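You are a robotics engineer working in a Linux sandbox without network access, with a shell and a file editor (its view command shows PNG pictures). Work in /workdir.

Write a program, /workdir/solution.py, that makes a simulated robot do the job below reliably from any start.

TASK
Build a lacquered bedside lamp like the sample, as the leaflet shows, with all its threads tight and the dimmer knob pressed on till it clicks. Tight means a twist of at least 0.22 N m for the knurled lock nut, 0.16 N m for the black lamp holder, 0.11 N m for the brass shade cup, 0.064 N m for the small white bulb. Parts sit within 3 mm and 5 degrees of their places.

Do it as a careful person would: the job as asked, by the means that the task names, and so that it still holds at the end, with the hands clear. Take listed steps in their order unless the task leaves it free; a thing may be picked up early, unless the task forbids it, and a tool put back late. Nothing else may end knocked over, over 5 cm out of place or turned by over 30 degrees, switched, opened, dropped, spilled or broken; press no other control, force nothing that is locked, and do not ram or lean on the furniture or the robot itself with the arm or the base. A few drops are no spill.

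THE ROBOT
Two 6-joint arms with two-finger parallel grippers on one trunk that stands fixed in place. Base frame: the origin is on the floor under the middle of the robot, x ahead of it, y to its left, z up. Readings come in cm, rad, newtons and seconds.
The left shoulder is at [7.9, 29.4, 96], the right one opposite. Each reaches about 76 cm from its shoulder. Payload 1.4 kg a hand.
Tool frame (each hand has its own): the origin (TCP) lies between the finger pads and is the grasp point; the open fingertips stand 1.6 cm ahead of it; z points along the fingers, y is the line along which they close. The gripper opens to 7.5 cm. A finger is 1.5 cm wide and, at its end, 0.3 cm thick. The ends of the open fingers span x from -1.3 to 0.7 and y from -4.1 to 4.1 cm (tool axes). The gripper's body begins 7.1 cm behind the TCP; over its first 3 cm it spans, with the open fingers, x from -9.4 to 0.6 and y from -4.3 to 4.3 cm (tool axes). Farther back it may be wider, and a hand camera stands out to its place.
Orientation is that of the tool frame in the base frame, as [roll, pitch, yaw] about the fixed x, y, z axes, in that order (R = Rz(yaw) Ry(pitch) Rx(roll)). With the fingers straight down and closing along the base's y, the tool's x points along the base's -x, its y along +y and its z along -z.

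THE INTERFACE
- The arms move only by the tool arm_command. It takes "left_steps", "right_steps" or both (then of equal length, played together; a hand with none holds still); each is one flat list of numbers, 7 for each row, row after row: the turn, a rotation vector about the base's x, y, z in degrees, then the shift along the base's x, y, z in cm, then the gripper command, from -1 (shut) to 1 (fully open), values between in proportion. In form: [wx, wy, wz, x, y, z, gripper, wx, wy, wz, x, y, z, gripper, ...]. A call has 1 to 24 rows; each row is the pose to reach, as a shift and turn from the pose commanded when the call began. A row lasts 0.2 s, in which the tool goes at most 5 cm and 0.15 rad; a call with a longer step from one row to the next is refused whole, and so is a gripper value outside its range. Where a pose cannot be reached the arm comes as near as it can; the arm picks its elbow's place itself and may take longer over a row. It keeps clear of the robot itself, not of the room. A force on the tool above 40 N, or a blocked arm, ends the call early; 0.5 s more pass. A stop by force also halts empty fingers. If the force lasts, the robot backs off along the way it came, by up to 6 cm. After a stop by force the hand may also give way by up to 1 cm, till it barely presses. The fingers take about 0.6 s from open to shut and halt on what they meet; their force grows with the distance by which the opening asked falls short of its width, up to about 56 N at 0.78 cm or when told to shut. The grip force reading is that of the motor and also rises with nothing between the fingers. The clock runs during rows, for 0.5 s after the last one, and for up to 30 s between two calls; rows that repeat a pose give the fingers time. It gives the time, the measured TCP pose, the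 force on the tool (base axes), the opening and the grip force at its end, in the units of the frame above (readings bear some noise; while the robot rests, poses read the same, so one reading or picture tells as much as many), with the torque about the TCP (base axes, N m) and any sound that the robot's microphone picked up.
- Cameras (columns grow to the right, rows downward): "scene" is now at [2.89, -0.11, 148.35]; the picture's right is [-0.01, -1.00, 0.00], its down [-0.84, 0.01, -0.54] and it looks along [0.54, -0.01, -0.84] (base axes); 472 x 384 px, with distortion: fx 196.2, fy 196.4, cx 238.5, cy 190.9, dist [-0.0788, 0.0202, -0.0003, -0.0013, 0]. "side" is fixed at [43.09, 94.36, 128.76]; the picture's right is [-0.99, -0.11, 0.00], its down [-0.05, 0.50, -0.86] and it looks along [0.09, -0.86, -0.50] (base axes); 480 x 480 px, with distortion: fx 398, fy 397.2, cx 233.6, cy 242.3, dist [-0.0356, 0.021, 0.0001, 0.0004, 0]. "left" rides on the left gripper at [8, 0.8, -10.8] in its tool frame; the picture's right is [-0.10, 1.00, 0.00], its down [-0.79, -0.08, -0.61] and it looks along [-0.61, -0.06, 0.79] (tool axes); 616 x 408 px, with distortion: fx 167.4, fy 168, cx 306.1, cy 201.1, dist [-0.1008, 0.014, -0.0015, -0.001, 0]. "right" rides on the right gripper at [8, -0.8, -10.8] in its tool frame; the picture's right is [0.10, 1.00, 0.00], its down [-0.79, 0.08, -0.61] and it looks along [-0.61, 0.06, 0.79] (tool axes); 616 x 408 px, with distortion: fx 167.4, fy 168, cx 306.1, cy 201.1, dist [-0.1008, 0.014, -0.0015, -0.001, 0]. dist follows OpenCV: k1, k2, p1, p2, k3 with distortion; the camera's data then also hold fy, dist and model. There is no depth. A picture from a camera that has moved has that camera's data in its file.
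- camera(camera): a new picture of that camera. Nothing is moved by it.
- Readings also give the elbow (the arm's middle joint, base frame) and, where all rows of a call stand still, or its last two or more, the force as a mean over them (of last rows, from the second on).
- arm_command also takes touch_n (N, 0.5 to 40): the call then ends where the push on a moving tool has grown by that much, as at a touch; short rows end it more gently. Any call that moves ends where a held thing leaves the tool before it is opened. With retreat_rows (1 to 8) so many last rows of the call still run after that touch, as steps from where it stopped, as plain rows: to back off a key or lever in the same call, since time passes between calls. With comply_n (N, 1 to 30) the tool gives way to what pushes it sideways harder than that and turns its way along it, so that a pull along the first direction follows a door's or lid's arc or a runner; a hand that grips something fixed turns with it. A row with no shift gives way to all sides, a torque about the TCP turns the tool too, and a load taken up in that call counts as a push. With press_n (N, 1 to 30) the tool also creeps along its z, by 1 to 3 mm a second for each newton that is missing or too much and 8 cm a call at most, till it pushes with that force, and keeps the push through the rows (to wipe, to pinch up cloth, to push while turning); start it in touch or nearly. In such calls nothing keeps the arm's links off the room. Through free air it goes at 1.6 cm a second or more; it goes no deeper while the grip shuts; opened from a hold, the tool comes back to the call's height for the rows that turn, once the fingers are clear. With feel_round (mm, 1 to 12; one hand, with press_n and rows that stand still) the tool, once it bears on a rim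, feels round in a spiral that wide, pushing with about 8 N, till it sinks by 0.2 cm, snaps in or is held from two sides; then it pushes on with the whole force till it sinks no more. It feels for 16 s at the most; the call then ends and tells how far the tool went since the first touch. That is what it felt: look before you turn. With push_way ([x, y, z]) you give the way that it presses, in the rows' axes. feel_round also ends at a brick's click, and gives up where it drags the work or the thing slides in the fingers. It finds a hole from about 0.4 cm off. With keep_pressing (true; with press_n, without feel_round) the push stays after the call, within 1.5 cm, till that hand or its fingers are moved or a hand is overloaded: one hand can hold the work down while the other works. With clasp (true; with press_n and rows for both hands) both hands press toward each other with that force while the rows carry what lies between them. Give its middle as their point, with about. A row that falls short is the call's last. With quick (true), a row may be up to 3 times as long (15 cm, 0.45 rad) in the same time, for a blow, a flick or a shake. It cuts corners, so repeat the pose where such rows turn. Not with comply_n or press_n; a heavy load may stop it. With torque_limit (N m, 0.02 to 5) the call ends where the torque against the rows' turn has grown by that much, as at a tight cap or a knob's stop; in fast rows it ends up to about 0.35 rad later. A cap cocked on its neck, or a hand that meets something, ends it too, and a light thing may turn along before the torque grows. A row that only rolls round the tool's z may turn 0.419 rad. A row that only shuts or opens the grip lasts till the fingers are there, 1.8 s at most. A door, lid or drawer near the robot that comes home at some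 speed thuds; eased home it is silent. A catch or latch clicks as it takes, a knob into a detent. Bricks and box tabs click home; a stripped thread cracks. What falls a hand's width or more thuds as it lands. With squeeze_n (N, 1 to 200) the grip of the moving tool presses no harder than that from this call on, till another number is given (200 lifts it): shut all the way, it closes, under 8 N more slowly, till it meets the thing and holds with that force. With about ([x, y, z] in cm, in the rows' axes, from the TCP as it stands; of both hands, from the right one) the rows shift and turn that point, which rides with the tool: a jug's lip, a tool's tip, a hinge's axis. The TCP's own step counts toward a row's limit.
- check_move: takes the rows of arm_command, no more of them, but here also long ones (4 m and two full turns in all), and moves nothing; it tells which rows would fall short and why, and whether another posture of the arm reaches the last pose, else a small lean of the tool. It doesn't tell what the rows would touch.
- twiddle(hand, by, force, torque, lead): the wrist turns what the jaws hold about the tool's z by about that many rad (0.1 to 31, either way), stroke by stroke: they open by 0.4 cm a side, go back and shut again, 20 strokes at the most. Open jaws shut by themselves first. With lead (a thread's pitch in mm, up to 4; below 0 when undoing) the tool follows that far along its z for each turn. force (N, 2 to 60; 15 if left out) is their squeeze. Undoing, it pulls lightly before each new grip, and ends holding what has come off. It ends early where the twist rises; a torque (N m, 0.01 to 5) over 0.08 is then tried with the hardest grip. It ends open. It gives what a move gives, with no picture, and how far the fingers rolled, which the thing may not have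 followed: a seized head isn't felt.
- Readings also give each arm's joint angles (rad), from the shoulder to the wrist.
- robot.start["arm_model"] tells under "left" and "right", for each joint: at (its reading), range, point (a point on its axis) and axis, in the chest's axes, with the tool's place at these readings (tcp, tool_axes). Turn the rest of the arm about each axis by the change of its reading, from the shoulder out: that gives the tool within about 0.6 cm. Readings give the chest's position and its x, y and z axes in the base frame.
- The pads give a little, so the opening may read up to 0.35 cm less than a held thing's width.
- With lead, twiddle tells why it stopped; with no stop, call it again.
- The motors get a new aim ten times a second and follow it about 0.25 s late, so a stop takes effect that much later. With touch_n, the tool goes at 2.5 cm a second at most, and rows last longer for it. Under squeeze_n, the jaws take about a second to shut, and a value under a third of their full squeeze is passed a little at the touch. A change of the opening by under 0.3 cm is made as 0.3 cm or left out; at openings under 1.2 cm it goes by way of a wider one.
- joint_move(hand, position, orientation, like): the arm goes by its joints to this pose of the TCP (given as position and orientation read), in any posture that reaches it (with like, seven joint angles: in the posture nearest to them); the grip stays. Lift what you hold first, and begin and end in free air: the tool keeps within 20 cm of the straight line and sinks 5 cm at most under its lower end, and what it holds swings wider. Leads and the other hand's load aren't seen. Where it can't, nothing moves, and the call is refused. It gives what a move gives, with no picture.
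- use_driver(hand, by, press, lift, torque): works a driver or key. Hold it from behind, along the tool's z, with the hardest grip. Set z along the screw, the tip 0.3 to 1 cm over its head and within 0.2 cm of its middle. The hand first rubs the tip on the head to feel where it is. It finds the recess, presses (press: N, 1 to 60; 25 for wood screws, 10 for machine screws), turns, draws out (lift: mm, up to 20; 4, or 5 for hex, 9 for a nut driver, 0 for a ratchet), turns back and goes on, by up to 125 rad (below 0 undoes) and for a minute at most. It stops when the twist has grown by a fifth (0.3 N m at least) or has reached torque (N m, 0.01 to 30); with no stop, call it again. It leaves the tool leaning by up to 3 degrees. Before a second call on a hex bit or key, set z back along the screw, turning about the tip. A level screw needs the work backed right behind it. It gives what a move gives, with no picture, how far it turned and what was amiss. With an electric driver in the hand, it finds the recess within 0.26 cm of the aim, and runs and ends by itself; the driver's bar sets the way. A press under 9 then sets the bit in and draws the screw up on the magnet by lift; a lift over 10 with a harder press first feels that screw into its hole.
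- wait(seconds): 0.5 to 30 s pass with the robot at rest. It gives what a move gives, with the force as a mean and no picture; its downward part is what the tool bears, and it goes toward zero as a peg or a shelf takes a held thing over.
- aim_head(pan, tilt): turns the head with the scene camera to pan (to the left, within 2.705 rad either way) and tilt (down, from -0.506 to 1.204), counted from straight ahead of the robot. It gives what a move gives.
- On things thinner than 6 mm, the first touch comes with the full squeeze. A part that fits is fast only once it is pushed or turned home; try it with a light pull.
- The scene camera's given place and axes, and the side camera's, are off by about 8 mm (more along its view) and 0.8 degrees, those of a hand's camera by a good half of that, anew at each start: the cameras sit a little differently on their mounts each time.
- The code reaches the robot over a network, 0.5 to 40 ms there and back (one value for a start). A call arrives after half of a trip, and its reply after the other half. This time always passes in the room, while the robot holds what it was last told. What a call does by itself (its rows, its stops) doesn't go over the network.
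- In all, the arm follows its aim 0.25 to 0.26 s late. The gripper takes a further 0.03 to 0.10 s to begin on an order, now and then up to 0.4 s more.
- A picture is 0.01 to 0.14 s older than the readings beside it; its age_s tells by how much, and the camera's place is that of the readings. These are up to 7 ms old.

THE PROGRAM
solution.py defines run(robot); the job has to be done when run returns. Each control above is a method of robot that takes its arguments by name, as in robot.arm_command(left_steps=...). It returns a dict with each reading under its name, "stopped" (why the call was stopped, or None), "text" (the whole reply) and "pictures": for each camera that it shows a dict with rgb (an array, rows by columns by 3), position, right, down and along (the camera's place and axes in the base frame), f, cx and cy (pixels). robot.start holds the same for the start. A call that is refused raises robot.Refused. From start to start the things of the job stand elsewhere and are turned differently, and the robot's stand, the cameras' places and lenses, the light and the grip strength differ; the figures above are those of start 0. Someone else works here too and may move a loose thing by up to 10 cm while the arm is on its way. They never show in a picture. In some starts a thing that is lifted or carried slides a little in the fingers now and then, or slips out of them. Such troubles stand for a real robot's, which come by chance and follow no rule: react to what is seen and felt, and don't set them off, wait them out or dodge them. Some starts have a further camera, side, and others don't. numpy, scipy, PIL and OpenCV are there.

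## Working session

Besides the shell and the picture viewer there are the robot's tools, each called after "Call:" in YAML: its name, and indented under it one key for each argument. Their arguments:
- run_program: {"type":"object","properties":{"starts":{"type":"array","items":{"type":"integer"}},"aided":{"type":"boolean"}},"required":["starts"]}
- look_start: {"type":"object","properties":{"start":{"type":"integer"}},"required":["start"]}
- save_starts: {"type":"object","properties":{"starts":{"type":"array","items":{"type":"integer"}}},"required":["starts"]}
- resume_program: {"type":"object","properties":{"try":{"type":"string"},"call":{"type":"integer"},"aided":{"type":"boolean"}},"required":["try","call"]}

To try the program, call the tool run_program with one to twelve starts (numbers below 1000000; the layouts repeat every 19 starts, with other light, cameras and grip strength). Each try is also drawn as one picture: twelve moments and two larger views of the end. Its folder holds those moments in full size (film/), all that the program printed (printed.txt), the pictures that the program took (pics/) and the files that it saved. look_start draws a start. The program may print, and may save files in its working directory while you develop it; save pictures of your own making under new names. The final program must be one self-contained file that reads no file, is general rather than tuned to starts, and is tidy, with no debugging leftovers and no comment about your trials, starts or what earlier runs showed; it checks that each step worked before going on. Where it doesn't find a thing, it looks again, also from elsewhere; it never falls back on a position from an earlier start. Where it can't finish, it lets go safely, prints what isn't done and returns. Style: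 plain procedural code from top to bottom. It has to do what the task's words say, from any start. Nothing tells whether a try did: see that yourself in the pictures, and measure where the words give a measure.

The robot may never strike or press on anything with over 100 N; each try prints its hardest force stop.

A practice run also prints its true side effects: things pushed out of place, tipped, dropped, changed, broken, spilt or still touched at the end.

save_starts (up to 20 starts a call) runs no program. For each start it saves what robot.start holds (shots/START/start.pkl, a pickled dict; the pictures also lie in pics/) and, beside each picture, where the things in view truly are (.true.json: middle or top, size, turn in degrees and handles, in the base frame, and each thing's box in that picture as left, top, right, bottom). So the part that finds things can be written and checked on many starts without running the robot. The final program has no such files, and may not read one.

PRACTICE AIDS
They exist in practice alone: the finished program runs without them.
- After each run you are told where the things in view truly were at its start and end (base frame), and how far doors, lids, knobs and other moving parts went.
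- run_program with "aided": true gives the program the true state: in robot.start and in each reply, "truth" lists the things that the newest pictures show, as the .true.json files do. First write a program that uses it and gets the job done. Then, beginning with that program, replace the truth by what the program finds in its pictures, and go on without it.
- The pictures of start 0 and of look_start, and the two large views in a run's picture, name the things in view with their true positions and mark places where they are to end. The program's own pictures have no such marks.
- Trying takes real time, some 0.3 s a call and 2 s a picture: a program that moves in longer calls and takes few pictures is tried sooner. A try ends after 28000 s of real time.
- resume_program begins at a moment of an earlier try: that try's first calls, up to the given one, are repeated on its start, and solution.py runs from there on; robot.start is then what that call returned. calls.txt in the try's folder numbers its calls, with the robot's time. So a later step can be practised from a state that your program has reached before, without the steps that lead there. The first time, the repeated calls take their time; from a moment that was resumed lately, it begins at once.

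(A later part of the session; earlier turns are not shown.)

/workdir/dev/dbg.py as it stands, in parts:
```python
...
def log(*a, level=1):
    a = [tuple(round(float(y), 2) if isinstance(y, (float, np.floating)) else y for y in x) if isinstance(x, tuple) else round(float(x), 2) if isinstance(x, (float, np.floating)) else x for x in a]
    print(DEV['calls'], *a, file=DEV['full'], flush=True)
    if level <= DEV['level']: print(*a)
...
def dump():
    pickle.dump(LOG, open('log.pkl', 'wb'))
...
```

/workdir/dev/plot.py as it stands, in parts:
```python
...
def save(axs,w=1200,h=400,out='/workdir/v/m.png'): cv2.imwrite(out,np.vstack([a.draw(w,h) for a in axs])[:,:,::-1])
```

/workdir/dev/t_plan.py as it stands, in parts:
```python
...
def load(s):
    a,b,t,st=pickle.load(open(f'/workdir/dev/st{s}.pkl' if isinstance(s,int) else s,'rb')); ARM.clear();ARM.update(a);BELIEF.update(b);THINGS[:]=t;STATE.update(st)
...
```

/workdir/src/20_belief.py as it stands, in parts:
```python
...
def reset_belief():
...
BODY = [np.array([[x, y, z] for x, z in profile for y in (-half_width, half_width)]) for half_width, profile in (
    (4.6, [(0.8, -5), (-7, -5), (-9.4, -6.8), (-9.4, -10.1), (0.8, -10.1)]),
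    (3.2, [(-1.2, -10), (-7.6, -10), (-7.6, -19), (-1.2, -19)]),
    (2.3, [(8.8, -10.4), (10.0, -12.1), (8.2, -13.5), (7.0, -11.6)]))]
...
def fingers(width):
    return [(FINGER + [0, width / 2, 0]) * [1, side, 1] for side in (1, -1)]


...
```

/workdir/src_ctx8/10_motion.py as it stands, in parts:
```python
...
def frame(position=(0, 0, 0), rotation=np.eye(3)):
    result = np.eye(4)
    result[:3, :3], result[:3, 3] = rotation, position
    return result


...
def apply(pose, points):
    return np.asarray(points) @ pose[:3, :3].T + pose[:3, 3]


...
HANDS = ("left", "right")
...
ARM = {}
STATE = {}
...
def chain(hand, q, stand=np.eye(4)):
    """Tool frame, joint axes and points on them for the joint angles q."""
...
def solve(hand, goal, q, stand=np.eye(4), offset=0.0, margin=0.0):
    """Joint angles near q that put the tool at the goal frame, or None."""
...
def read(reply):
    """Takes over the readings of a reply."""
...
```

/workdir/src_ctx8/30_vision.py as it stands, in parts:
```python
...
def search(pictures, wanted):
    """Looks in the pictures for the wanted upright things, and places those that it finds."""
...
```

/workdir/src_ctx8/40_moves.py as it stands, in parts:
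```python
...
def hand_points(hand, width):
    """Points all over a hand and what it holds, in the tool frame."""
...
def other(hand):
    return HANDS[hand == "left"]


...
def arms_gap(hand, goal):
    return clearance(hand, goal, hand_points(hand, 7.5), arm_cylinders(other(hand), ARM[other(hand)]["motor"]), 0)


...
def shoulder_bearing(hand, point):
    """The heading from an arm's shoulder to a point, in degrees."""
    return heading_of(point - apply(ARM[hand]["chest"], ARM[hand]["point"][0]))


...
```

Call:
run_program:
  starts: [0,1,2,3]

```text
start 0: the program ran to its end; ended at 155 s after 2429 calls; force stops 0; side effects: none; picture: runs/025_start0/film.png
truly, at the start (base frame, cm): red cone middle [37.6, 9.6, 74.9], turned 43.0 degrees; yellow disc middle [44.5, 44.5, 74.4], turned -46.0 degrees; green bead middle [68.5, 36.2, 74.9], turned -47.0 degrees; brass spacer middle [56.9, 34.2, 74.4], turned 66.0 degrees; black vase middle [54.0, 25.7, 75.6], turned -28.0 degrees; brass spacer middle [52.7, 41.0, 74.4], turned 56.0 degrees; red bead middle [44.0, 21.2, 74.9], turned -10.0 degrees; yellow disc middle [40.2, 31.5, 74.4], turned -21.0 degrees; blue bead middle [66.5, 44.6, 74.9], turned -105.0 degrees; green neck middle [68.5, 10.5, 74.7], turned 16.0 degrees; amber lamp shade middle [55.9, -27.6, 77.9], turned -107.0 degrees; black shade crown middle [59.2, -13.8, 75.0], turned 63.0 degrees; knurled lock nut middle [43.4, -3.7, 74.4], turned 81.0 degrees; black lamp holder middle [52.7, -37.5, 75.7], turned 28.0 degrees; brass shade cup middle [67.4, -3.2, 74.7], turned -7.0 degrees; small white bulb middle [44.3, -37.1, 75.3], turned -118.0 degrees
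truly, at the end (base frame, cm): red cone middle [37.6, 9.6, 74.9], turned 43.0 degrees; yellow disc middle [44.5, 44.5, 74.4], turned -46.0 degrees; green bead middle [68.5, 36.2, 74.9], turned -47.0 degrees; brass spacer middle [56.9, 34.2, 74.4], turned 66.0 degrees; black vase middle [54.0, 25.7, 75.6], turned -28.0 degrees; brass spacer middle [52.7, 41.0, 74.4], turned 56.0 degrees; red bead middle [44.0, 21.2, 74.9], turned -10.0 degrees; yellow disc middle [40.2, 31.5, 74.4], turned -21.0 degrees; blue bead middle [66.5, 44.6, 74.9], turned -105.0 degrees; green neck middle [68.5, 10.5, 74.7], turned 16.0 degrees; amber lamp shade middle [55.9, -27.6, 77.9], turned -107.0 degrees; black shade crown middle [59.2, -13.8, 75.0], turned 63.0 degrees; knurled lock nut middle [43.4, -3.7, 74.4], turned 81.0 degrees; black lamp holder middle [52.7, -37.5, 75.7], turned 28.0 degrees; brass shade cup middle [67.4, -3.2, 74.7], turned -7.0 degrees; small white bulb middle [44.3, -37.1, 75.3], turned -118.0 degrees
['stopped', 'text', 'right hand would fall short', 'pictures'] right hand would fall short: row 13, 14, 15, 16, 17, 18, 19, 20, 21, 22, 23, 24 (row 13: the arm would meet the robot's body; short by 0.6 cm and 0.0 rad; no clear posture reaches the last pose from here)
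['stopped', 'text', 'right hand would fall short', 'pictures'] right hand would fall short: row 17, 18, 19, 20, 21, 22, 23, 24 (row 17: the arm would meet the robot's body; short by 0.9 cm and 0.0 rad; no clear posture reaches the last pose from here; it does with the tool turned by [-0.471, 0.087, -0.192] rad about the base axes)
['stopped', 'text', 'right hand would fall short', 'pictures'] right hand would fall short: row 16, 17, 18, 19, 20, 21, 22, 23, 24 (row 16: the arm would meet the robot's body; short by 0.5 cm and 0.0 rad; no clear posture reaches the last pose from here)
2412

start 1: the program ran to its end; ended at 150 s after 2598 calls; force stops 0; side effects: none; picture: runs/025_start1/film.png
truly, at the start (base frame, cm): red cone middle [60.2, 29.3, 74.9], turned -102.0 degrees; yellow disc middle [40.3, 17.1, 74.4], turned -115.0 degrees; green bead middle [50.3, 37.8, 74.9], turned 98.0 degrees; brass spacer middle [53.0, 47.3, 74.4], turned -73.0 degrees; black vase middle [70.7, -0.1, 75.6], turned -12.0 degrees; brass spacer middle [67.1, 20.6, 74.4], turned 26.0 degrees; red bead middle [47.7, 11.1, 74.9], turned 171.0 degrees; yellow disc middle [64.3, 40.4, 74.4], turned 124.0 degrees; blue bead middle [47.9, 19.5, 74.9], turned 123.0 degrees; green neck middle [35.8, -18.5, 74.7], turned -61.0 degrees; amber lamp shade middle [46.1, -20.9, 77.9], turned 27.0 degrees; black shade crown middle [54.8, -17.2, 75.0], turned 103.0 degrees; knurled lock nut middle [47.9, -10.7, 74.4], turned 151.0 degrees; black lamp holder middle [64.0, -11.3, 75.7], turned -92.0 degrees; brass shade cup middle [51.4, -47.8, 74.7], turned 65.0 degrees; small white bulb middle [52.5, -37.0, 75.3], turned -117.0 degrees
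truly, at the end (base frame, cm): red cone middle [60.2, 29.3, 74.9], turned -102.0 degrees; yellow disc middle [40.3, 17.1, 74.4], turned -115.0 degrees; green bead middle [50.3, 37.8, 74.9], turned 98.0 degrees; brass spacer middle [53.0, 47.3, 74.4], turned -73.0 degrees; black vase middle [70.7, -0.1, 75.6], turned -12.0 degrees; brass spacer middle [67.1, 20.6, 74.4], turned 26.0 degrees; red bead middle [47.7, 11.1, 74.9], turned 171.0 degrees; yellow disc middle [64.3, 40.4, 74.4], turned 124.0 degrees; blue bead middle [47.9, 19.5, 74.9], turned 123.0 degrees; green neck middle [35.8, -18.5, 74.7], turned -61.0 degrees; amber lamp shade middle [46.1, -20.9, 77.9], turned 27.0 degrees; black shade crown middle [54.8, -17.2, 75.0], turned 103.0 degrees; knurled lock nut middle [47.9, -10.7, 74.4], turned 151.0 degrees; black lamp holder middle [64.0, -11.3, 75.7], turned -92.0 degrees; brass shade cup middle [51.4, -47.8, 74.7], turned 65.0 degrees; small white bulb middle [52.5, -37.0, 75.3], turned -117.0 degrees
['stopped', 'text', 'right hand would fall short', 'pictures'] right hand would fall short: row 19, 20, 21, 22, 23, 24 (row 19: the arm would meet the robot's body; short by 1.0 cm and 0.0 rad; no clear posture reaches the last pose from here)
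['stopped', 'text', 'right hand would fall short', 'pictures'] right hand would fall short: row 21, 22, 23, 24 (row 21: the arm would meet the robot's body; short by 1.1 cm and 0.0 rad; no clear posture reaches the last pose from here; it does with the tool turned by [-0.052, 0.489, -0.175] rad about the base axes)
['stopped', 'text', 'right hand would fall short', 'pictures'] right hand would fall short: row 18, 19, 20, 21, 22, 23, 24 (row 18: the arm would meet the robot's body; short by 0.4 cm and 0.0 rad; no clear posture reaches the last pose from here)
2580

start 2: the program ran to its end; ended at 119 s after 2928 calls; force stops 0; side effects: none; picture: runs/025_start2/film.png
truly, at the start (base frame, cm): red cone middle [34.8, 1.8, 74.9], turned 88.0 degrees; yellow disc middle [34.5, 37.1, 74.4], turned 24.0 degrees; green bead middle [35.6, 17.1, 74.9], turned 88.0 degrees; brass spacer middle [41.8, 34.4, 74.4], turned -40.0 degrees; black vase middle [45.2, 26.0, 75.6], turned 72.0 degrees; brass spacer middle [61.7, 15.9, 74.4], turned -135.0 degrees; red bead middle [61.1, 9.6, 74.9], turned 167.0 degrees; yellow disc middle [41.7, 45.7, 74.4], turned -113.0 degrees; blue bead middle [53.1, 24.0, 74.9], turned 150.0 degrees; green neck middle [45.0, -45.2, 74.7], turned -171.0 degrees; amber lamp shade middle [53.7, -29.9, 77.9], turned -12.0 degrees; black shade crown middle [35.7, -15.4, 75.0], turned 176.0 degrees; knurled lock nut middle [37.8, -5.1, 74.4], turned -130.0 degrees; black lamp holder middle [48.6, 14.0, 75.7], turned 2.0 degrees; brass shade cup middle [51.1, -17.4, 74.7], turned 172.0 degrees; small white bulb middle [35.9, -24.9, 75.3], turned 99.0 degrees
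truly, at the end (base frame, cm): red cone middle [34.8, 1.8, 74.9], turned 88.0 degrees; yellow disc middle [34.5, 37.1, 74.4], turned 24.0 degrees; green bead middle [35.6, 17.1, 74.9], turned 88.0 degrees; brass spacer middle [41.8, 34.4, 74.4], turned -40.0 degrees; black vase middle [45.2, 26.0, 75.6], turned 72.0 degrees; brass spacer middle [61.7, 15.9, 74.4], turned -135.0 degrees; red bead middle [61.1, 9.6, 74.9], turned 167.0 degrees; yellow disc middle [41.7, 45.7, 74.4], turned -113.0 degrees; blue bead middle [53.1, 24.0, 74.9], turned 150.0 degrees; green neck middle [45.0, -45.2, 74.7], turned -171.0 degrees; amber lamp shade middle [53.7, -29.9, 77.9], turned -12.0 degrees; black shade crown middle [35.7, -15.4, 75.0], turned 176.0 degrees; knurled lock nut middle [37.8, -5.1, 74.4], turned -130.0 degrees; black lamp holder middle [48.6, 14.0, 75.7], turned 2.0 degrees; brass shade cup middle [51.1, -17.4, 74.7], turned 172.0 degrees; small white bulb middle [35.9, -24.9, 75.3], turned 99.0 degrees
['stopped', 'text', 'right hand would fall short', 'pictures'] right hand would fall short: row 15, 16, 17, 18, 19, 20, 21, 22, 23, 24 (row 15: the arm would meet the robot's body; short by 1.1 cm and 0.0 rad; no clear posture reaches the last pose from here)
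['stopped', 'text', 'left hand would fall short', 'pictures'] left hand would fall short: row 19, 20, 21, 22, 23, 24 (row 19: the arm would meet the robot's body; short by 0.6 cm and 0.0 rad; no clear posture reaches the last pose from here)
['stopped', 'text', 'left hand would fall short', 'pictures'] left hand would fall short: row 22, 23, 24 (row 22: the arm would meet the robot's body; short by 1.0 cm and 0.0 rad; no clear posture reaches the last pose from here; it does with the tool turned by [-0.454, 0.244, 0.122] rad about the base axes)
2911

start 3: the program ran to its end; ended at 159 s after 2751 calls; force stops 0; side effects: none; picture: runs/025_start3/film.png
truly, at the start (base frame, cm): red cone middle [35.3, -9.8, 74.9], turned 69.0 degrees; yellow disc middle [50.2, 38.7, 74.4], turned 113.0 degrees; green bead middle [43.0, 30.1, 74.9], turned 33.0 degrees; brass spacer middle [39.1, 15.6, 74.4], turned 180.0 degrees; black vase middle [34.4, 3.5, 75.6], turned -111.0 degrees; brass spacer middle [37.4, 10.9, 74.4], turned 76.0 degrees; red bead middle [61.1, 47.6, 74.9], turned 88.0 degrees; yellow disc middle [51.6, 22.3, 74.4], turned -150.0 degrees; blue bead middle [34.7, 39.0, 74.9], turned -107.0 degrees; green neck middle [62.9, -31.3, 74.7], turned 114.0 degrees; amber lamp shade middle [54.8, -29.4, 77.9], turned -79.0 degrees; black shade crown middle [49.3, 12.4, 75.0], turned -82.0 degrees; knurled lock nut middle [29.2, -20.7, 74.4], turned -18.0 degrees; black lamp holder middle [46.3, -33.6, 75.7], turned 156.0 degrees; brass shade cup middle [36.5, -18.5, 74.7], turned 92.0 degrees; small white bulb middle [48.8, -11.7, 75.3], turned -31.0 degrees
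truly, at the end (base frame, cm): red cone middle [35.3, -9.8, 74.9], turned 69.0 degrees; yellow disc middle [50.2, 38.7, 74.4], turned 113.0 degrees; green bead middle [43.0, 30.1, 74.9], turned 33.0 degrees; brass spacer middle [39.1, 15.6, 74.4], turned 180.0 degrees; black vase middle [34.4, 3.5, 75.6], turned -111.0 degrees; brass spacer middle [37.4, 10.9, 74.4], turned 76.0 degrees; red bead middle [61.1, 47.6, 74.9], turned 88.0 degrees; yellow disc middle [51.6, 22.3, 74.4], turned -150.0 degrees; blue bead middle [34.7, 39.0, 74.9], turned -107.0 degrees; green neck middle [62.9, -31.3, 74.7], turned 114.0 degrees; amber lamp shade middle [54.8, -29.4, 77.9], turned -79.0 degrees; black shade crown middle [49.3, 12.4, 75.0], turned -82.0 degrees; knurled lock nut middle [29.2, -20.7, 74.4], turned -18.0 degrees; black lamp holder middle [46.3, -33.6, 75.7], turned 156.0 degrees; brass shade cup middle [36.5, -18.5, 74.7], turned 92.0 degrees; small white bulb middle [48.8, -11.7, 75.3], turned -31.0 degrees
['stopped', 'text', 'right hand would fall short', 'pictures'] right hand would fall short: row 16, 17, 18, 19, 20, 21, 22, 23, 24 (row 16: the arm would meet the robot's body; short by 1.2 cm and 0.0 rad; no clear posture reaches the last pose from here; it does with the tool turned by [0.0, 0.262, 0.0] rad about the base axes)
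['stopped', 'text', 'right hand would fall short', 'pictures'] right hand would fall short: row 21, 22, 23, 24 (row 21: the arm would meet the robot's body; short by 0.5 cm and 0.0 rad; no clear posture reaches the last pose from here)
['stopped', 'text', 'every row is in reach', 'pictures'] every row is in reach
2734
```

```bash
cd /workdir && cat > dev/t_body.py <<'EOF'
exec(open('/workdir/dev/off.py').read())
import re
rows=[]
STATE['calibrated']=False
for s in range(4):
    a,out=pickle.load(open(f'/workdir/runs/025_start{s}/q.pkl','rb'))
    ARM.clear();ARM.update(a)
    for tag,hand,poses,text,q in out:
        m=re.search(r"\(row (\d+): ([^;]*); short by ([\d.]+) cm",text)
        if not m: rows.append((s,tag,hand,None,poses[-1],None,q,None)); continue
        k=int(m.group(1))-1
        if k<2: continue
        d=poses[k-1][:3,3]-poses[k][:3,3]; d/=np.linalg.norm(d)
        P=frame(d*float(m.group(3)))@poses[k]
        qq=solve(hand,P,np.array([-np.radians(shoulder_bearing(hand,P[:3,3])),0.9,1.3,0.5,1.57,0]))
        rows.append((s,tag,hand,m.group(2),P,qq,q,None if qq is None else chain(hand,qq)[2]))
pickle.dump(rows,open('/workdir/dev/q025.pkl','wb'))
from collections import Counter
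print(Counter((r[1],r[3]) for r in rows))
B=[r for r in rows if r[1]=='body' and r[3] and 'body' in r[3]]
im=np.full((900,1500,3),255,np.uint8)
for r in B:
    pts=apply(r[4],np.vstack(BODY+fingers(7.5)))
    p=pts[pts[:,0].argmin()]
    cv2.circle(im,(int(750+p[1]*12),int(450-p[0]*15)),1,(int(np.clip((p[2]-74)*10,0,255)),0,255-int(np.clip((p[2]-74)*10,0,255))),-1)
    cv2.circle(im,(int(200+p[0]*15),int(880-(p[2]-70)*12)),1,(0,0,0),-1)
for x in range(0,30,5): cv2.line(im,(0,450-x*15),(1500,450-x*15),(200,200,200),1); cv2.line(im,(200+x*15,480),(200+x*15,900),(200,200,200),1)
for z in range(70,105,5): cv2.line(im,(0,880-(z-70)*12),(700,880-(z-70)*12),(200,200,200),1)
Image.fromarray(im).save('/workdir/v/m.png')
EOF
python3 dev/t_body.py
```

```text
Counter({('body', "the arm would meet the robot's body"): 3342, ('arm', 'the arm would meet the other arm'): 2650, ('arm', None): 1441, ('arm', 'joint 4 at its end (1 is at the shoulder)'): 926, ('body', None): 625, ('arm', "the arm can't take that pose from this posture"): 120, ('body', 'joint 3 at its end (1 is at the shoulder)'): 56, ('body', 'joint 6 at its end (1 is at the shoulder)'): 49, ('body', 'joint 3, 4 at its end (1 is at the shoulder)'): 12, ('body', 'joint 4 at its end (1 is at the shoulder)'): 11, ('body', "the arm can't take that pose from this posture"): 1})
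```

View /workdir/v/m.png

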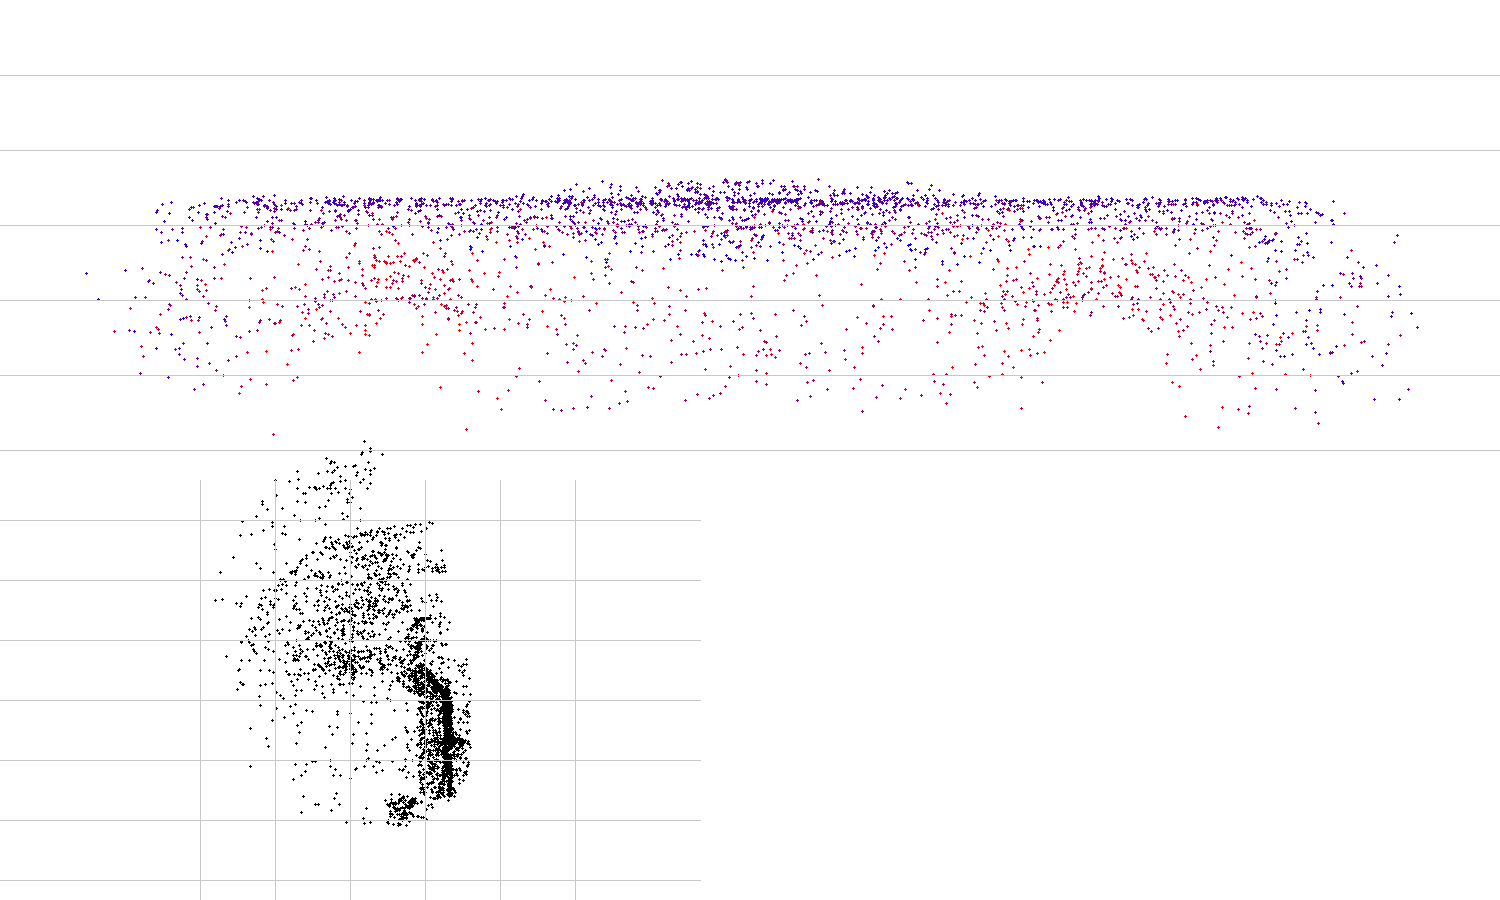

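```bash
cd /workdir && cat > dev/t_body2.py <<'EOF'
exec(open('/workdir/dev/off.py').read())
rows=pickle.load(open('/workdir/dev/q025.pkl','rb'))
STATE['calibrated']=False
cur=None; A=[];Bd=[]
for r in rows:
    s,tag,hand,why,P,q,qs,J=r
    if s!=cur:
        a,_=pickle.load(open(f'/workdir/runs/025_start{s}/q.pkl','rb')); ARM.clear();ARM.update(a); reset_belief(); cur=s; pts=hand_points('left',7.5)
    if q is None or why is None: continue
    if 'body' in why:
        h=apply(P,pts); spine=np.vstack([np.linspace(J[k],J[k+1],c) for k,c in ((2,8),(3,3),(4,3))])
        o=h-J[0]
        box=lambda p:np.maximum(p[:,0]-17,p[:,2]-88).min()
        Bd.append((box(h),box(spine)-4.5,np.maximum(np.hypot(*o.T[:2])-15,o[:,2]-3).min(),*P[:3,3],np.degrees(np.arccos(-P[2,2])),s))
    elif 'other' in why:
        for h in HANDS: ARM[h]['motor']=qs[h]
        g1=arms_gap(hand,q); ARM[hand]['motor']=q; g2=arms_gap(other(hand),qs[other(hand)])
        A.append((g1,g2))
Bd=np.array(Bd);A=np.array(A)
pc=[0,5,25,50,75,95,99,100]
print('old',np.percentile(Bd[:,2],pc))
print('hand',np.percentile(Bd[:,[0,2]].min(1),pc))
g=Bd[:,:3].min(1);print('all',np.percentile(g,pc)); print(Bd[np.argsort(-g)[:15]])
print('arm',np.percentile(A[:,0],pc),np.percentile(A.min(1),pc))
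for s in range(4): print(s,np.percentile(g[Bd[:,-1]==s],pc))
EOF
python3 dev/t_body2.py
```

```text
old [-9.087 -6.184 -4.144 -1.506  4.6   15.927 21.984 27.957]
hand [-10.256  -6.546  -4.314  -2.357  -0.956  -0.044   0.842   2.275]
all [-10.256  -6.546  -4.314  -2.357  -0.958  -0.044   0.842   2.275]
[[  2.275  13.231   2.344  21.9    17.529  92.     25.161   3.   ]
 [  2.255  13.21    2.529  19.2   -45.588  92.     25.867   0.   ]
 [  2.796  13.209   2.121  21.8    17.457  92.     25.745   2.   ]
 [  2.26   13.104   1.981  21.5   -44.183  92.     28.677   2.   ]
 [  5.287  13.281   1.779  24.5    23.855  92.     22.649   1.   ]
 [  6.018  13.23    1.674  25.1    24.339  92.     25.032   2.   ]
 [  2.255  13.3     1.637  20.6   -17.514  92.     21.434   1.   ]
 [  3.023  13.206   1.603  22.6    19.454  92.     25.865   2.   ]
 [  2.842  13.32    1.571  22.2    21.107  92.     18.418   0.   ]
 [  6.138  13.016   1.565  26.6    23.499  92.     30.631   3.   ]
 [  2.259  13.321   1.54   19.8   -17.455  92.     19.174   0.   ]
 [  5.411  13.312   1.505  24.4   -25.679  92.     20.008   1.   ]
 [  2.267  13.005   1.492  21.4   -15.228  92.     30.869   0.   ]
 [  4.665  13.254   1.473  24.8   -35.728  92.     24.027   1.   ]
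 [  7.85   12.971   1.366  27.7   -29.115  92.     31.425   2.   ]]
arm [-5.383 -4.917 -4.295 -3.228 -1.54  -0.206  0.903  3.208] [-5.395 -5.122 -4.688 -4.049 -2.217 -0.395  0.468  1.851]
0 [-9.304 -6.817 -4.379 -2.399 -0.894 -0.054  0.789  2.255]
1 [-8.993 -6.131 -4.15  -2.424 -0.973 -0.001  0.94   1.779]
2 [-10.087  -6.389  -4.283  -2.257  -0.945   0.116   0.953   2.121]
3 [-10.256  -6.58   -4.371  -2.415  -1.025  -0.176   0.782   2.275]
```

```bash
cd /workdir && cat dev/t_tight.py; for s in 0 17; do grep -n "tight nut\|  window\|   free \|stroke" runs/024_start$s/full.txt | awk 'NR>=17 && NR<=27' | sed 's/np.float64//g' | cut -c1-420; done
```

```text
import pickle,sys,numpy as np
np.set_printoptions(precision=2,suppress=True,linewidth=200)
L=pickle.load(open(f'/workdir/runs/{sys.argv[1]}/log.pkl','rb'))
a,b=int(sys.argv[2]),int(sys.argv[3]);h=sys.argv[4];word=sys.argv[5]
for n,name,kw,r,cmd in L:
    if a<=n<=b and name=='arm_command':
        T=r.get('truth') or []
        T=T['things'] if isinstance(T,dict) else T
        o={t['name'].split()[-1]:t for t in T}
        if word not in o or 'cone' not in o: print(n,'-');continue
        c=o[word]['centre'];F=np.array(r[h+'_force']);p=np.array(r[h+'_position'])
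        print(n,r['t'],'base',o['cone']['yaw'],o['cone']['centre'][:2],o['cone']['tilt'],'rel',(o['cone']['yaw']-o[word]['yaw'])%360,'hand',round(np.degrees(r[h+'_orientation'][2]),1),F,np.array(r[h+'_wrist_torque']),r[h+'_width'],((cmd[h]-np.array(r[h+'_joint angles'])[[0,1,3,4,5,6]])*1000).round(0))
377:464    stroke 776.3 1854 [54.78  4.37] 2.82 0.18 [-6.2 -1.5  0.1] [([54.8, 4.8, 92.2], 64.0, 0)]
380:470    stroke 788.5 1962 [54.73  4.31] 2.81 0.18 [-7.4 -1.6  0.3] [([54.7, 4.8, 92.2], -44.0, 0)]
383:476    stroke 800.7 2070 [54.67  4.26] 2.82 0.18 [-8.  -1.5 -0.1] [([54.7, 4.8, 92.2], -152.0, 0)]
386:482    stroke 811.4 2124 [54.66  4.25] 2.81 0.19 [ 5.3 -4.1 -1.3] [([54.7, 4.8, 92.1], 154.0, 0)]
389:493    free [0.14 0.11 0.11 0.1  0.1  0.11 0.09 0.12 0.12]
392:515    window 2195 [0.04 0.04 0.05 0.1  0.11 0.09 0.1  0.13 0.15 0.16 0.17 0.19 0.18 0.21 0.22 0.23 0.19] [([54.7, 4.8, 92.1], 84.0, 0)]
395:558    window 2267.0 [0.22 0.21 0.24 0.26 0.31 0.17 0.3  0.23 0.26 0.12 0.3  0.21 0.14 0.26 0.27 0.28 0.22 0.38 0.21 0.26 0.34 0.19 0.42 0.15 0.37 0.22 0.48 0.18 0.33 0.3  0.28 0.34 0.17 0.35 0.19 0.38 0.22 0.36] [([54.9, 5.5, 92.1], 13.0, 0)]
398:599    tight nut 10 2313.3 46.3 12.8 [0.31 0.32 0.19 0.33 0.28 0.27 0.3  0.24 0.38 0.23 0.35 0.1  0.41 0.14 0.49 0.19 0.37 0.17 0.34 0.3  0.27 0.24 0.42 0.31 0.34 0.37 0.28 0.33 0.38 0.3  0.33 0.37 0.3  0.32 0.34 0.4 ] [([55.1, 6.0, 92.1], -30.0, 0)]
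429:649    stroke 1051.9 126 [55.11  5.44] 2.99 0.2 [ -4.3 -10.   -0.2] [([55.1, 6.0, 94.9], -52.0, 0)]
432:655    stroke 1064.4 234 [55.11  5.44] 2.99 0.16 [ -5.3 -10.5   1. ] [([55.2, 5.7, 94.8], -160.0, 0)]
435:661    stroke 1077.0 342 [55.15  5.14] 2.99 0.15 [-6.  -9.4 -0.6] [([55.2, 5.7, 94.8], 92.0, 0)]
456:576    stroke 943.5 1854 [49.62 -9.19] 2.82 0.17 [-3.  -5.2  0.7] [([50.0, -10.0, 92.2], -64.0, 0)]
459:582    stroke 955.2 1962 [49.63 -9.18] 2.82 0.18 [-4.5 -5.5  0.5] [([50.0, -10.0, 92.2], -172.0, 0)]
462:588    stroke 966.8 2070 [49.62 -9.16] 2.82 0.18 [-2.7 -5.1  0.1] [([50.0, -10.0, 92.1], 80.0, 0)]
465:594    stroke 977.3 2124 [49.62 -9.17] 2.82 0.21 [4.2 1.1 0.3] [([50.0, -10.0, 92.1], 27.0, 0)]
468:605    free [0.15 0.1  0.11 0.05 0.08 0.1  0.1  0.15 0.15]
471:629    tight nut 10 2153.1 29.1 7.5 [0.21 0.28 0.22 0.34 0.14 0.41 0.15 0.29 0.32 0.44 0.32 0.39 0.3  0.37 0.32 0.37 0.28 0.38 0.36] [([49.9, -9.9, 92.1], 0.0, 0)]
504:676    stroke 1094.4 126 [49.51 -9.09] 2.99 0.15 [-3.9 -6.1  0.1] [([49.9, -9.9, 94.9], 152.0, 0)]
507:682    stroke 1106.1 234 [49.5  -9.14] 3.04 0.13 [-2.6 -5.4  0.6] [([49.9, -9.9, 94.8], 46.0, 0)]
510:688    stroke 1118.0 342 [49.51 -9.17] 3.08 0.19 [-4.9 -5.8  0. ] [([49.9, -9.9, 94.8], -59.0, 0)]
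513:694    stroke 1129.7 450 [49.52 -9.15] 3.1 0.22 [-3.4 -6.1 -0.1] [([49.9, -9.9, 94.7], -162.0, 0)]
516:700    stroke 1141.1 558 [49.53 -9.16] 3.12 0.15 [-3.8 -5.4  0.4] [([49.9, -9.9, 94.7], 93.0, 0)]
```

```bash
cd /workdir && cat > dev/t_stack.py <<'EOF'
import pickle,sys,numpy as np
np.set_printoptions(precision=2,suppress=True,linewidth=220)
L=pickle.load(open(f'/workdir/runs/{sys.argv[1]}/log.pkl','rb'))
for c in map(int,sys.argv[2:]):
    for n,name,kw,r,cmd in L:
        T=r.get('truth') or []
        T=T['things'] if isinstance(T,dict) else T
        if n>=c and len(T)>12:
            print(n,r['t'])
            for t in sorted(T,key=lambda t:t['centre'][2]):
                if t['centre'][2]>76.5 and 'amber' not in t['name']: print('   ',t['name'],t['centre'],t['yaw'],t['tilt'],t.get('foot_top_z'))
            break
EOF
python3 dev/t_stack.py 024_start0 470 482 515 558 599 900; python3 dev/t_stack.py 024_start17 582 594 629; sed -n 1,5p runs/024_start0/printed.txt; ls runs/024_start0 | grep -v "^[op][0-9]\|^ck"
```

```text
missing []
   tight nut 10 2313.3 46.3 12.8 [0.31 0.32 0.19 0.33 0.28 0.27 0.3  0.24 0.38 0.23 0.35 0.1  0.41 0.14 0.49 0.19 0.37 0.17 0.34 0.3  0.27 0.24 0.42 0.31 0.34 0.37 0.28 0.33 0.38 0.3  0.33 0.37 0.3  0.32 0.34 0.4 ] [([55.1, 6.0, 92.1], -30.0, 0)]
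   tight holder 11 1080.6 36.6 7.6 [0.02 0.04 0.2  0.19 0.18 0.23 0.24 0.23 0.26 0.27 0.26 0.3  0.27 0.3  0.29] [([55.2, 5.6, 94.5], 73.0, 0)]
Trouble with the cup: the right arm fell short of its place
  gone base 17 0.16
calls.txt
film
film.png
full.txt
log.pkl
pics
printed.txt
solution.pyTraceback (most recent call last):
  File "/workdir/dev/t_stack.py", line 9, in <module>
    print(n,r['t'])
            ~^^^^^
KeyError: 't'
Traceback (most recent call last):
  File "/workdir/dev/t_stack.py", line 9, in <module>
    print(n,r['t'])
            ~^^^^^
KeyError: 't'
```

```bash
cd /workdir && sed -i "s/print(n,r\['t'\])/print(n,r.get('t'))/" dev/t_stack.py && python3 dev/t_stack.py 024_start0 470 482 515 558 599 900; python3 dev/t_stack.py 024_start17 582 594 629
```

```text
470 None
    red cone [54.7, 4.8, 77.4] 27.0 0 [76.5, 78.3]
    yellow disc [54.7, 4.8, 78.7] -102.0 0 [78.3, 79.2]
    green bead [54.7, 4.8, 80.1] -81.0 0 [79.2, 81.0]
    brass spacer [54.6, 4.8, 81.4] 13.0 0 [81.0, 81.8]
    black vase [54.7, 4.7, 83.4] -52.0 0 [81.8, 85.0]
    brass spacer [54.8, 4.8, 85.4] 33.0 0 [85.0, 85.8]
    red bead [54.7, 4.8, 86.7] -30.0 0 [85.8, 87.6]
    yellow disc [54.7, 4.8, 88.0] -54.0 0 [87.6, 88.5]
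    blue bead [54.7, 4.8, 89.4] -145.0 0 [88.5, 90.3]
    green neck [54.7, 4.7, 91.0] 82.0 0 [90.3, 91.7]
    knurled lock nut [54.7, 4.8, 92.2] -44.0 0 [91.7, 92.6]
482 None
    red cone [54.7, 4.8, 77.4] 27.0 0 [76.5, 78.3]
    yellow disc [54.7, 4.8, 78.7] -102.0 0 [78.3, 79.2]
    green bead [54.7, 4.8, 80.1] -81.0 0 [79.2, 81.0]
    brass spacer [54.6, 4.8, 81.4] 13.0 0 [81.0, 81.8]
    black vase [54.7, 4.7, 83.4] -52.0 0 [81.8, 85.0]
    brass spacer [54.7, 4.8, 85.4] 32.0 0 [85.0, 85.8]
    red bead [54.7, 4.8, 86.7] -30.0 0 [85.8, 87.6]
    yellow disc [54.6, 4.8, 88.0] -54.0 0 [87.6, 88.5]
    blue bead [54.6, 4.8, 89.4] -146.0 0 [88.5, 90.3]
    green neck [54.6, 4.7, 91.0] 108.0 0 [90.3, 91.7]
    knurled lock nut [54.7, 4.8, 92.1] 154.0 0 [91.7, 92.6]
515 None
    red cone [54.6, 4.8, 77.4] 26.0 0 [76.5, 78.3]
    yellow disc [54.7, 4.8, 78.7] -104.0 0 [78.3, 79.2]
    green bead [54.6, 4.8, 80.1] -84.0 0 [79.2, 81.0]
    brass spacer [54.6, 4.8, 81.4] 9.0 0 [81.0, 81.8]
    black vase [54.6, 4.7, 83.4] -59.0 0 [81.8, 85.0]
    brass spacer [54.7, 4.8, 85.4] 23.0 0 [85.0, 85.8]
    red bead [54.7, 4.8, 86.7] -42.0 0 [85.8, 87.6]
    yellow disc [54.6, 4.8, 88.0] -69.0 0 [87.6, 88.5]
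    blue bead [54.6, 4.8, 89.4] -163.0 0 [88.5, 90.3]
    green neck [54.6, 4.7, 91.0] 87.0 0 [90.3, 91.7]
    knurled lock nut [54.7, 4.8, 92.1] 84.0 0 [91.7, 92.6]
558 None
    red cone [54.9, 5.5, 77.4] 12.0 0 [76.5, 78.3]
    yellow disc [54.9, 5.6, 78.7] -121.0 0 [78.3, 79.2]
    green bead [54.9, 5.6, 80.1] -105.0 0 [79.2, 81.0]
    brass spacer [54.9, 5.6, 81.4] -14.0 0 [81.0, 81.8]
    black vase [54.9, 5.5, 83.4] -96.0 0 [81.8, 85.0]
    brass spacer [55.0, 5.5, 85.3] -17.0 0 [84.9, 85.8]
    red bead [55.0, 5.5, 86.6] -86.0 0 [85.7, 87.5]
    yellow disc [55.0, 5.6, 88.0] -117.0 0 [87.5, 88.4]
    blue bead [54.9, 5.6, 89.3] 144.0 0 [88.4, 90.2]
    green neck [54.9, 5.6, 90.9] 30.0 0 [90.2, 91.6]
    knurled lock nut [54.9, 5.5, 92.1] 13.0 0 [91.6, 92.5]
599 None
    red cone [55.1, 6.1, 77.4] 1.0 0 [76.5, 78.3]
    yellow disc [55.2, 6.1, 78.7] -133.0 0 [78.3, 79.2]
    green bead [55.1, 6.1, 80.1] -120.0 0 [79.2, 81.0]
    brass spacer [55.1, 6.1, 81.4] -32.0 0 [81.0, 81.8]
    black vase [55.1, 6.0, 83.3] -126.0 0 [81.7, 84.9]
    brass spacer [55.2, 6.0, 85.3] -49.0 0 [84.9, 85.7]
    red bead [55.2, 6.0, 86.6] -120.0 0 [85.7, 87.5]
    yellow disc [55.2, 6.1, 88.0] -154.0 0 [87.5, 88.4]
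    blue bead [55.2, 6.1, 89.3] 105.0 0 [88.4, 90.2]
    green neck [55.2, 6.1, 90.9] -12.0 0 [90.2, 91.6]
    knurled lock nut [55.1, 6.0, 92.1] -30.0 0 [91.6, 92.5]
900 1466.2
    red cone [55.2, 5.6, 77.4] -3.0 0 [76.5, 78.3]
    yellow disc [55.3, 5.6, 78.7] -137.0 0 [78.3, 79.2]
    green bead [55.3, 5.6, 80.1] -124.0 0 [79.2, 81.0]
    brass spacer [55.2, 5.6, 81.4] -36.0 0 [81.0, 81.8]
    black vase [55.2, 5.5, 83.3] -130.0 0 [81.7, 84.9]
    brass spacer [55.3, 5.5, 85.3] -52.0 0 [84.9, 85.7]
    red bead [55.3, 5.5, 86.6] -123.0 0 [85.7, 87.5]
    yellow disc [55.3, 5.6, 88.0] -158.0 0 [87.5, 88.4]
    blue bead [55.3, 5.6, 89.3] 101.0 0 [88.4, 90.2]
    green neck [55.3, 5.6, 90.9] -15.0 0 [90.2, 91.6]
    knurled lock nut [55.2, 5.5, 92.1] -34.0 0 [91.6, 92.5]
    black lamp holder [55.2, 5.5, 94.5] 73.0 0 [92.8, 96.2]
    brass shade cup [55.2, 5.5, 94.7] 101.0 0 [94.0, 95.4]
582 None
    red cone [50.0, -9.9, 77.4] -26.0 0 [76.5, 78.3]
    yellow disc [50.1, -10.0, 78.7] -60.0 0 [78.3, 79.2]
    green bead [50.0, -10.0, 80.1] -83.0 0 [79.2, 81.0]
    brass spacer [50.0, -9.9, 81.4] 37.0 0 [81.0, 81.8]
    black vase [50.0, -9.9, 83.4] 66.0 0 [81.8, 85.0]
    brass spacer [50.0, -9.9, 85.4] 33.0 0 [85.0, 85.8]
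    red bead [49.9, -10.0, 86.7] -78.0 0 [85.8, 87.6]
    yellow disc [50.0, -10.0, 88.0] 44.0 0 [87.6, 88.5]
    blue bead [50.0, -9.9, 89.4] -89.0 0 [88.5, 90.3]
    green neck [50.0, -10.1, 91.0] 100.0 0 [90.3, 91.7]
    knurled lock nut [50.0, -10.0, 92.2] -172.0 0 [91.7, 92.6]
594 None
    red cone [50.0, -9.9, 77.4] -26.0 0 [76.5, 78.3]
    yellow disc [50.1, -10.0, 78.7] -60.0 0 [78.3, 79.2]
    green bead [50.0, -10.0, 80.1] -83.0 0 [79.2, 81.0]
    brass spacer [50.0, -9.9, 81.4] 37.0 0 [81.0, 81.8]
    black vase [50.0, -9.9, 83.4] 66.0 0 [81.8, 85.0]
    brass spacer [50.0, -9.9, 85.4] 33.0 0 [85.0, 85.8]
    red bead [49.9, -10.0, 86.7] -78.0 0 [85.8, 87.6]
    yellow disc [50.0, -10.0, 88.0] 44.0 0 [87.6, 88.5]
    blue bead [50.0, -9.9, 89.4] -89.0 0 [88.5, 90.3]
    green neck [50.0, -10.1, 91.0] 141.0 0 [90.3, 91.7]
    knurled lock nut [50.0, -10.0, 92.1] 27.0 0 [91.7, 92.6]
629 None
    red cone [49.9, -9.8, 77.4] -29.0 0 [76.5, 78.3]
    yellow disc [50.0, -9.9, 78.7] -62.0 0 [78.3, 79.2]
    green bead [49.9, -10.0, 80.1] -86.0 0 [79.2, 81.0]
    brass spacer [49.9, -9.9, 81.4] 35.0 0 [81.0, 81.8]
    black vase [49.9, -9.9, 83.4] 61.0 0 [81.8, 85.0]
    brass spacer [49.9, -9.8, 85.4] 26.0 0 [85.0, 85.8]
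    red bead [49.8, -9.9, 86.7] -86.0 0 [85.8, 87.6]
    yellow disc [49.9, -9.9, 88.0] 33.0 0 [87.6, 88.5]
    blue bead [49.9, -9.8, 89.4] -102.0 0 [88.5, 90.3]
    green neck [49.9, -10.0, 91.0] 126.0 0 [90.3, 91.7]
    knurled lock nut [49.9, -9.9, 92.1] 0.0 0 [91.7, 92.6]
```

```bash
cd /workdir && cat dev/t_eng.py; python3 dev/t_eng.py 024 nut 0.15 2>&1 | tail -12; for s in 0 17 5; do grep -n "pick nut" -A42 runs/024_start$s/full.txt | grep "sunk\|rest\|pulled\|stroke\|over " | sed 's/np.float64//g; s/\(\.[0-9][0-9]\)[0-9]\{3,\}/\1/g' | cut -c1-200; done
```

```text
import pickle,sys,glob,numpy as np
np.set_printoptions(precision=3,suppress=True,linewidth=200)
word,pitch=sys.argv[2],float(sys.argv[3])
for d in sorted(glob.glob(f'/workdir/runs/{sys.argv[1]}_start*')):
    L=pickle.load(open(d+'/log.pkl','rb'))
    rows=[];last=None;tot=0;hs=[]
    for n,name,kw,r,cmd in L:
        T=r.get('truth') or []
        T=T['things'] if isinstance(T,dict) else T
        o={t['name'].split()[-1]:t for t in T}
        if word not in o or 'cone' not in o: continue
        t=o[word]
        if np.hypot(*(np.array(t['centre'])-o['cone']['centre'])[:2])>0.3 or t['tilt']>0 or t['centre'][2]>{'nut':93.1,'holder':94.9,'cup':95.3,'bulb':98.5}[word]: continue
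        rel=o['cone']['yaw']-t['yaw']
        if last is not None: tot+=(rel-last+40)%360-40
        last=rel; rows.append((tot,t['centre'][2],*t['foot_top_z']))
        if 'neck' in o: hs.append((tot,o['neck']['centre'][2],*o['neck']['foot_top_z']))
    R=np.array(rows)
    if not len(R): continue
    R=R[R[:,0]>150]
    z0=R[:,1:]+pitch*R[:,:1]/360
    print(d.split('/')[-1],'final',tot,'z0 range',[( (z0[:,k].max()-0.05).round(3),(z0[:,k].min()+0.05).round(3)) for k in range(3)], 'neck',[h for k,h in enumerate(hs) if k==0 or h[1:]!=hs[k-1][1:]][:6] if word=='nut' else '')
024_start0 final 2256.0 z0 range [(np.float64(93.002), np.float64(93.007)), (np.float64(92.563), np.float64(92.557)), (np.float64(93.49), np.float64(93.457))] neck [(0, 91.0, 90.3, 91.7), (2177.0, 91.0, 90.2, 91.7), (2179.0, 90.9, 90.2, 91.7), (2181.0, 90.9, 90.2, 91.6), (2188.0, 90.9, 90.2, 91.7), (2191.0, 90.9, 90.2, 91.6)]
024_start13 final 2147.0 z0 range [(np.float64(93.005), np.float64(93.008)), (np.float64(92.553), np.float64(92.557)), (np.float64(93.452), np.float64(93.457))] neck [(0, 91.0, 90.3, 91.7)]
024_start14 final 2120.0 z0 range [(np.float64(93.033), np.float64(92.997)), (np.float64(92.538), np.float64(92.547)), (np.float64(93.438), np.float64(93.447))] neck [(0, 91.0, 90.3, 91.7)]
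024_start15 final 2150.0 z0 range [(np.float64(93.003), np.float64(93.009)), (np.float64(92.554), np.float64(92.553)), (np.float64(93.454), np.float64(93.458))] neck [(0, 91.0, 90.3, 91.7)]
024_start16 final 2149.0 z0 range [(np.float64(93.003), np.float64(93.009)), (np.float64(92.549), np.float64(92.559)), (np.float64(93.449), np.float64(93.459))] neck [(0, 91.0, 90.3, 91.7)]
024_start17 final 2151.0 z0 range [(np.float64(93.046), np.float64(93.009)), (np.float64(92.554), np.float64(92.554)), (np.float64(93.454), np.float64(93.464))] neck [(0, 91.0, 90.3, 91.7)]
024_start18 final 2147.0 z0 range [(np.float64(93.002), np.float64(93.006)), (np.float64(92.546), np.float64(92.557)), (np.float64(93.457), np.float64(93.457))] neck [(0, 91.0, 90.3, 91.7)]
024_start5 final 2149.0 z0 range [(np.float64(93.003), np.float64(93.008)), (np.float64(92.553), np.float64(92.558)), (np.float64(93.453), np.float64(93.458))] neck [(0, 91.0, 90.3, 91.7)]
303-330   hover (0.86, 36) 0.61 0.0 [ 0.02 -0.02] 1.0
318-346   over (0.29, 24) (0.93, 12) (0.52, 19) (0.9, 31) [-0.01  0.    0.01  0.   -0.   -0.  ] [54.93  4.43] 0.38 [ 0.02 -0.01]
324-351   sunk [ 0.02 -0.05  0.49] 24.8 [([55.0, 5.0, 93.4], 96.0, 2)]
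325-353   rest [-0.01 -0.09  0.04] [ 0.04 -0.03] 27.12 [([55.0, 5.0, 93.0], 95.0, 0)]
326-359   pulled 0.06 [([55.0, 5.0, 93.0], 60.0, 0)]
329-368    stroke 579.8 126 [54.95  4.44] 2.82 0.19 [-6.2 -1.7  0.2] [([55.0, 5.0, 93.0], -9.0, 0)]
332-374    stroke 592.0 234 [54.94  4.52] 2.81 0.16 [-6.6 -2.5  0.7] [([55.0, 5.0, 92.9], -117.0, 0)]
335-380    stroke 604.2 342 [54.93  4.51] 2.81 0.15 [-7.6 -0.7 -0.4] [([55.0, 5.0, 92.9], 136.0, 0)]
338-386    stroke 616.4 450 [54.92  4.49] 2.82 0.18 [-6.4 -2.9 -0.1] [([55.0, 5.0, 92.8], 29.0, 0)]
341-392    stroke 628.6 558 [54.88  4.37] 2.82 0.18 [-7.8 -0.7  0.1] [([54.9, 5.0, 92.8], -80.0, 0)]
362-424   hover (0.9, 36) 0.63 0.0 [ 0.01 -0.01] 1.0
377-441   over (0.77, 18) (0.82, 32) (0.73, 24) (0.91, 14) [ 0.02 -0.01 -0.03 -0.   -0.    0.  ] [49.65 -9.15] 0.47 [0.01 0.01]
395-456   over (0.41, 16) (0.71, 32) (0.81, 18) (0.76, 14) [-0.01 -0.02  0.02 -0.   -0.    0.  ] [49.69 -9.16] 0.06 [0.02 0.  ]
367-388   hover (0.9, 36) 0.64 0.0 [ 0.04 -0.05] 1.0
395-415   over (0.37, 17) (0.88, 32) (0.66, 23) (0.74, 11) [-0.22 -0.02 -0.04 -0.    0.    0.  ] [53.19 -4.91] 0.31 [0.02 0.02]
```

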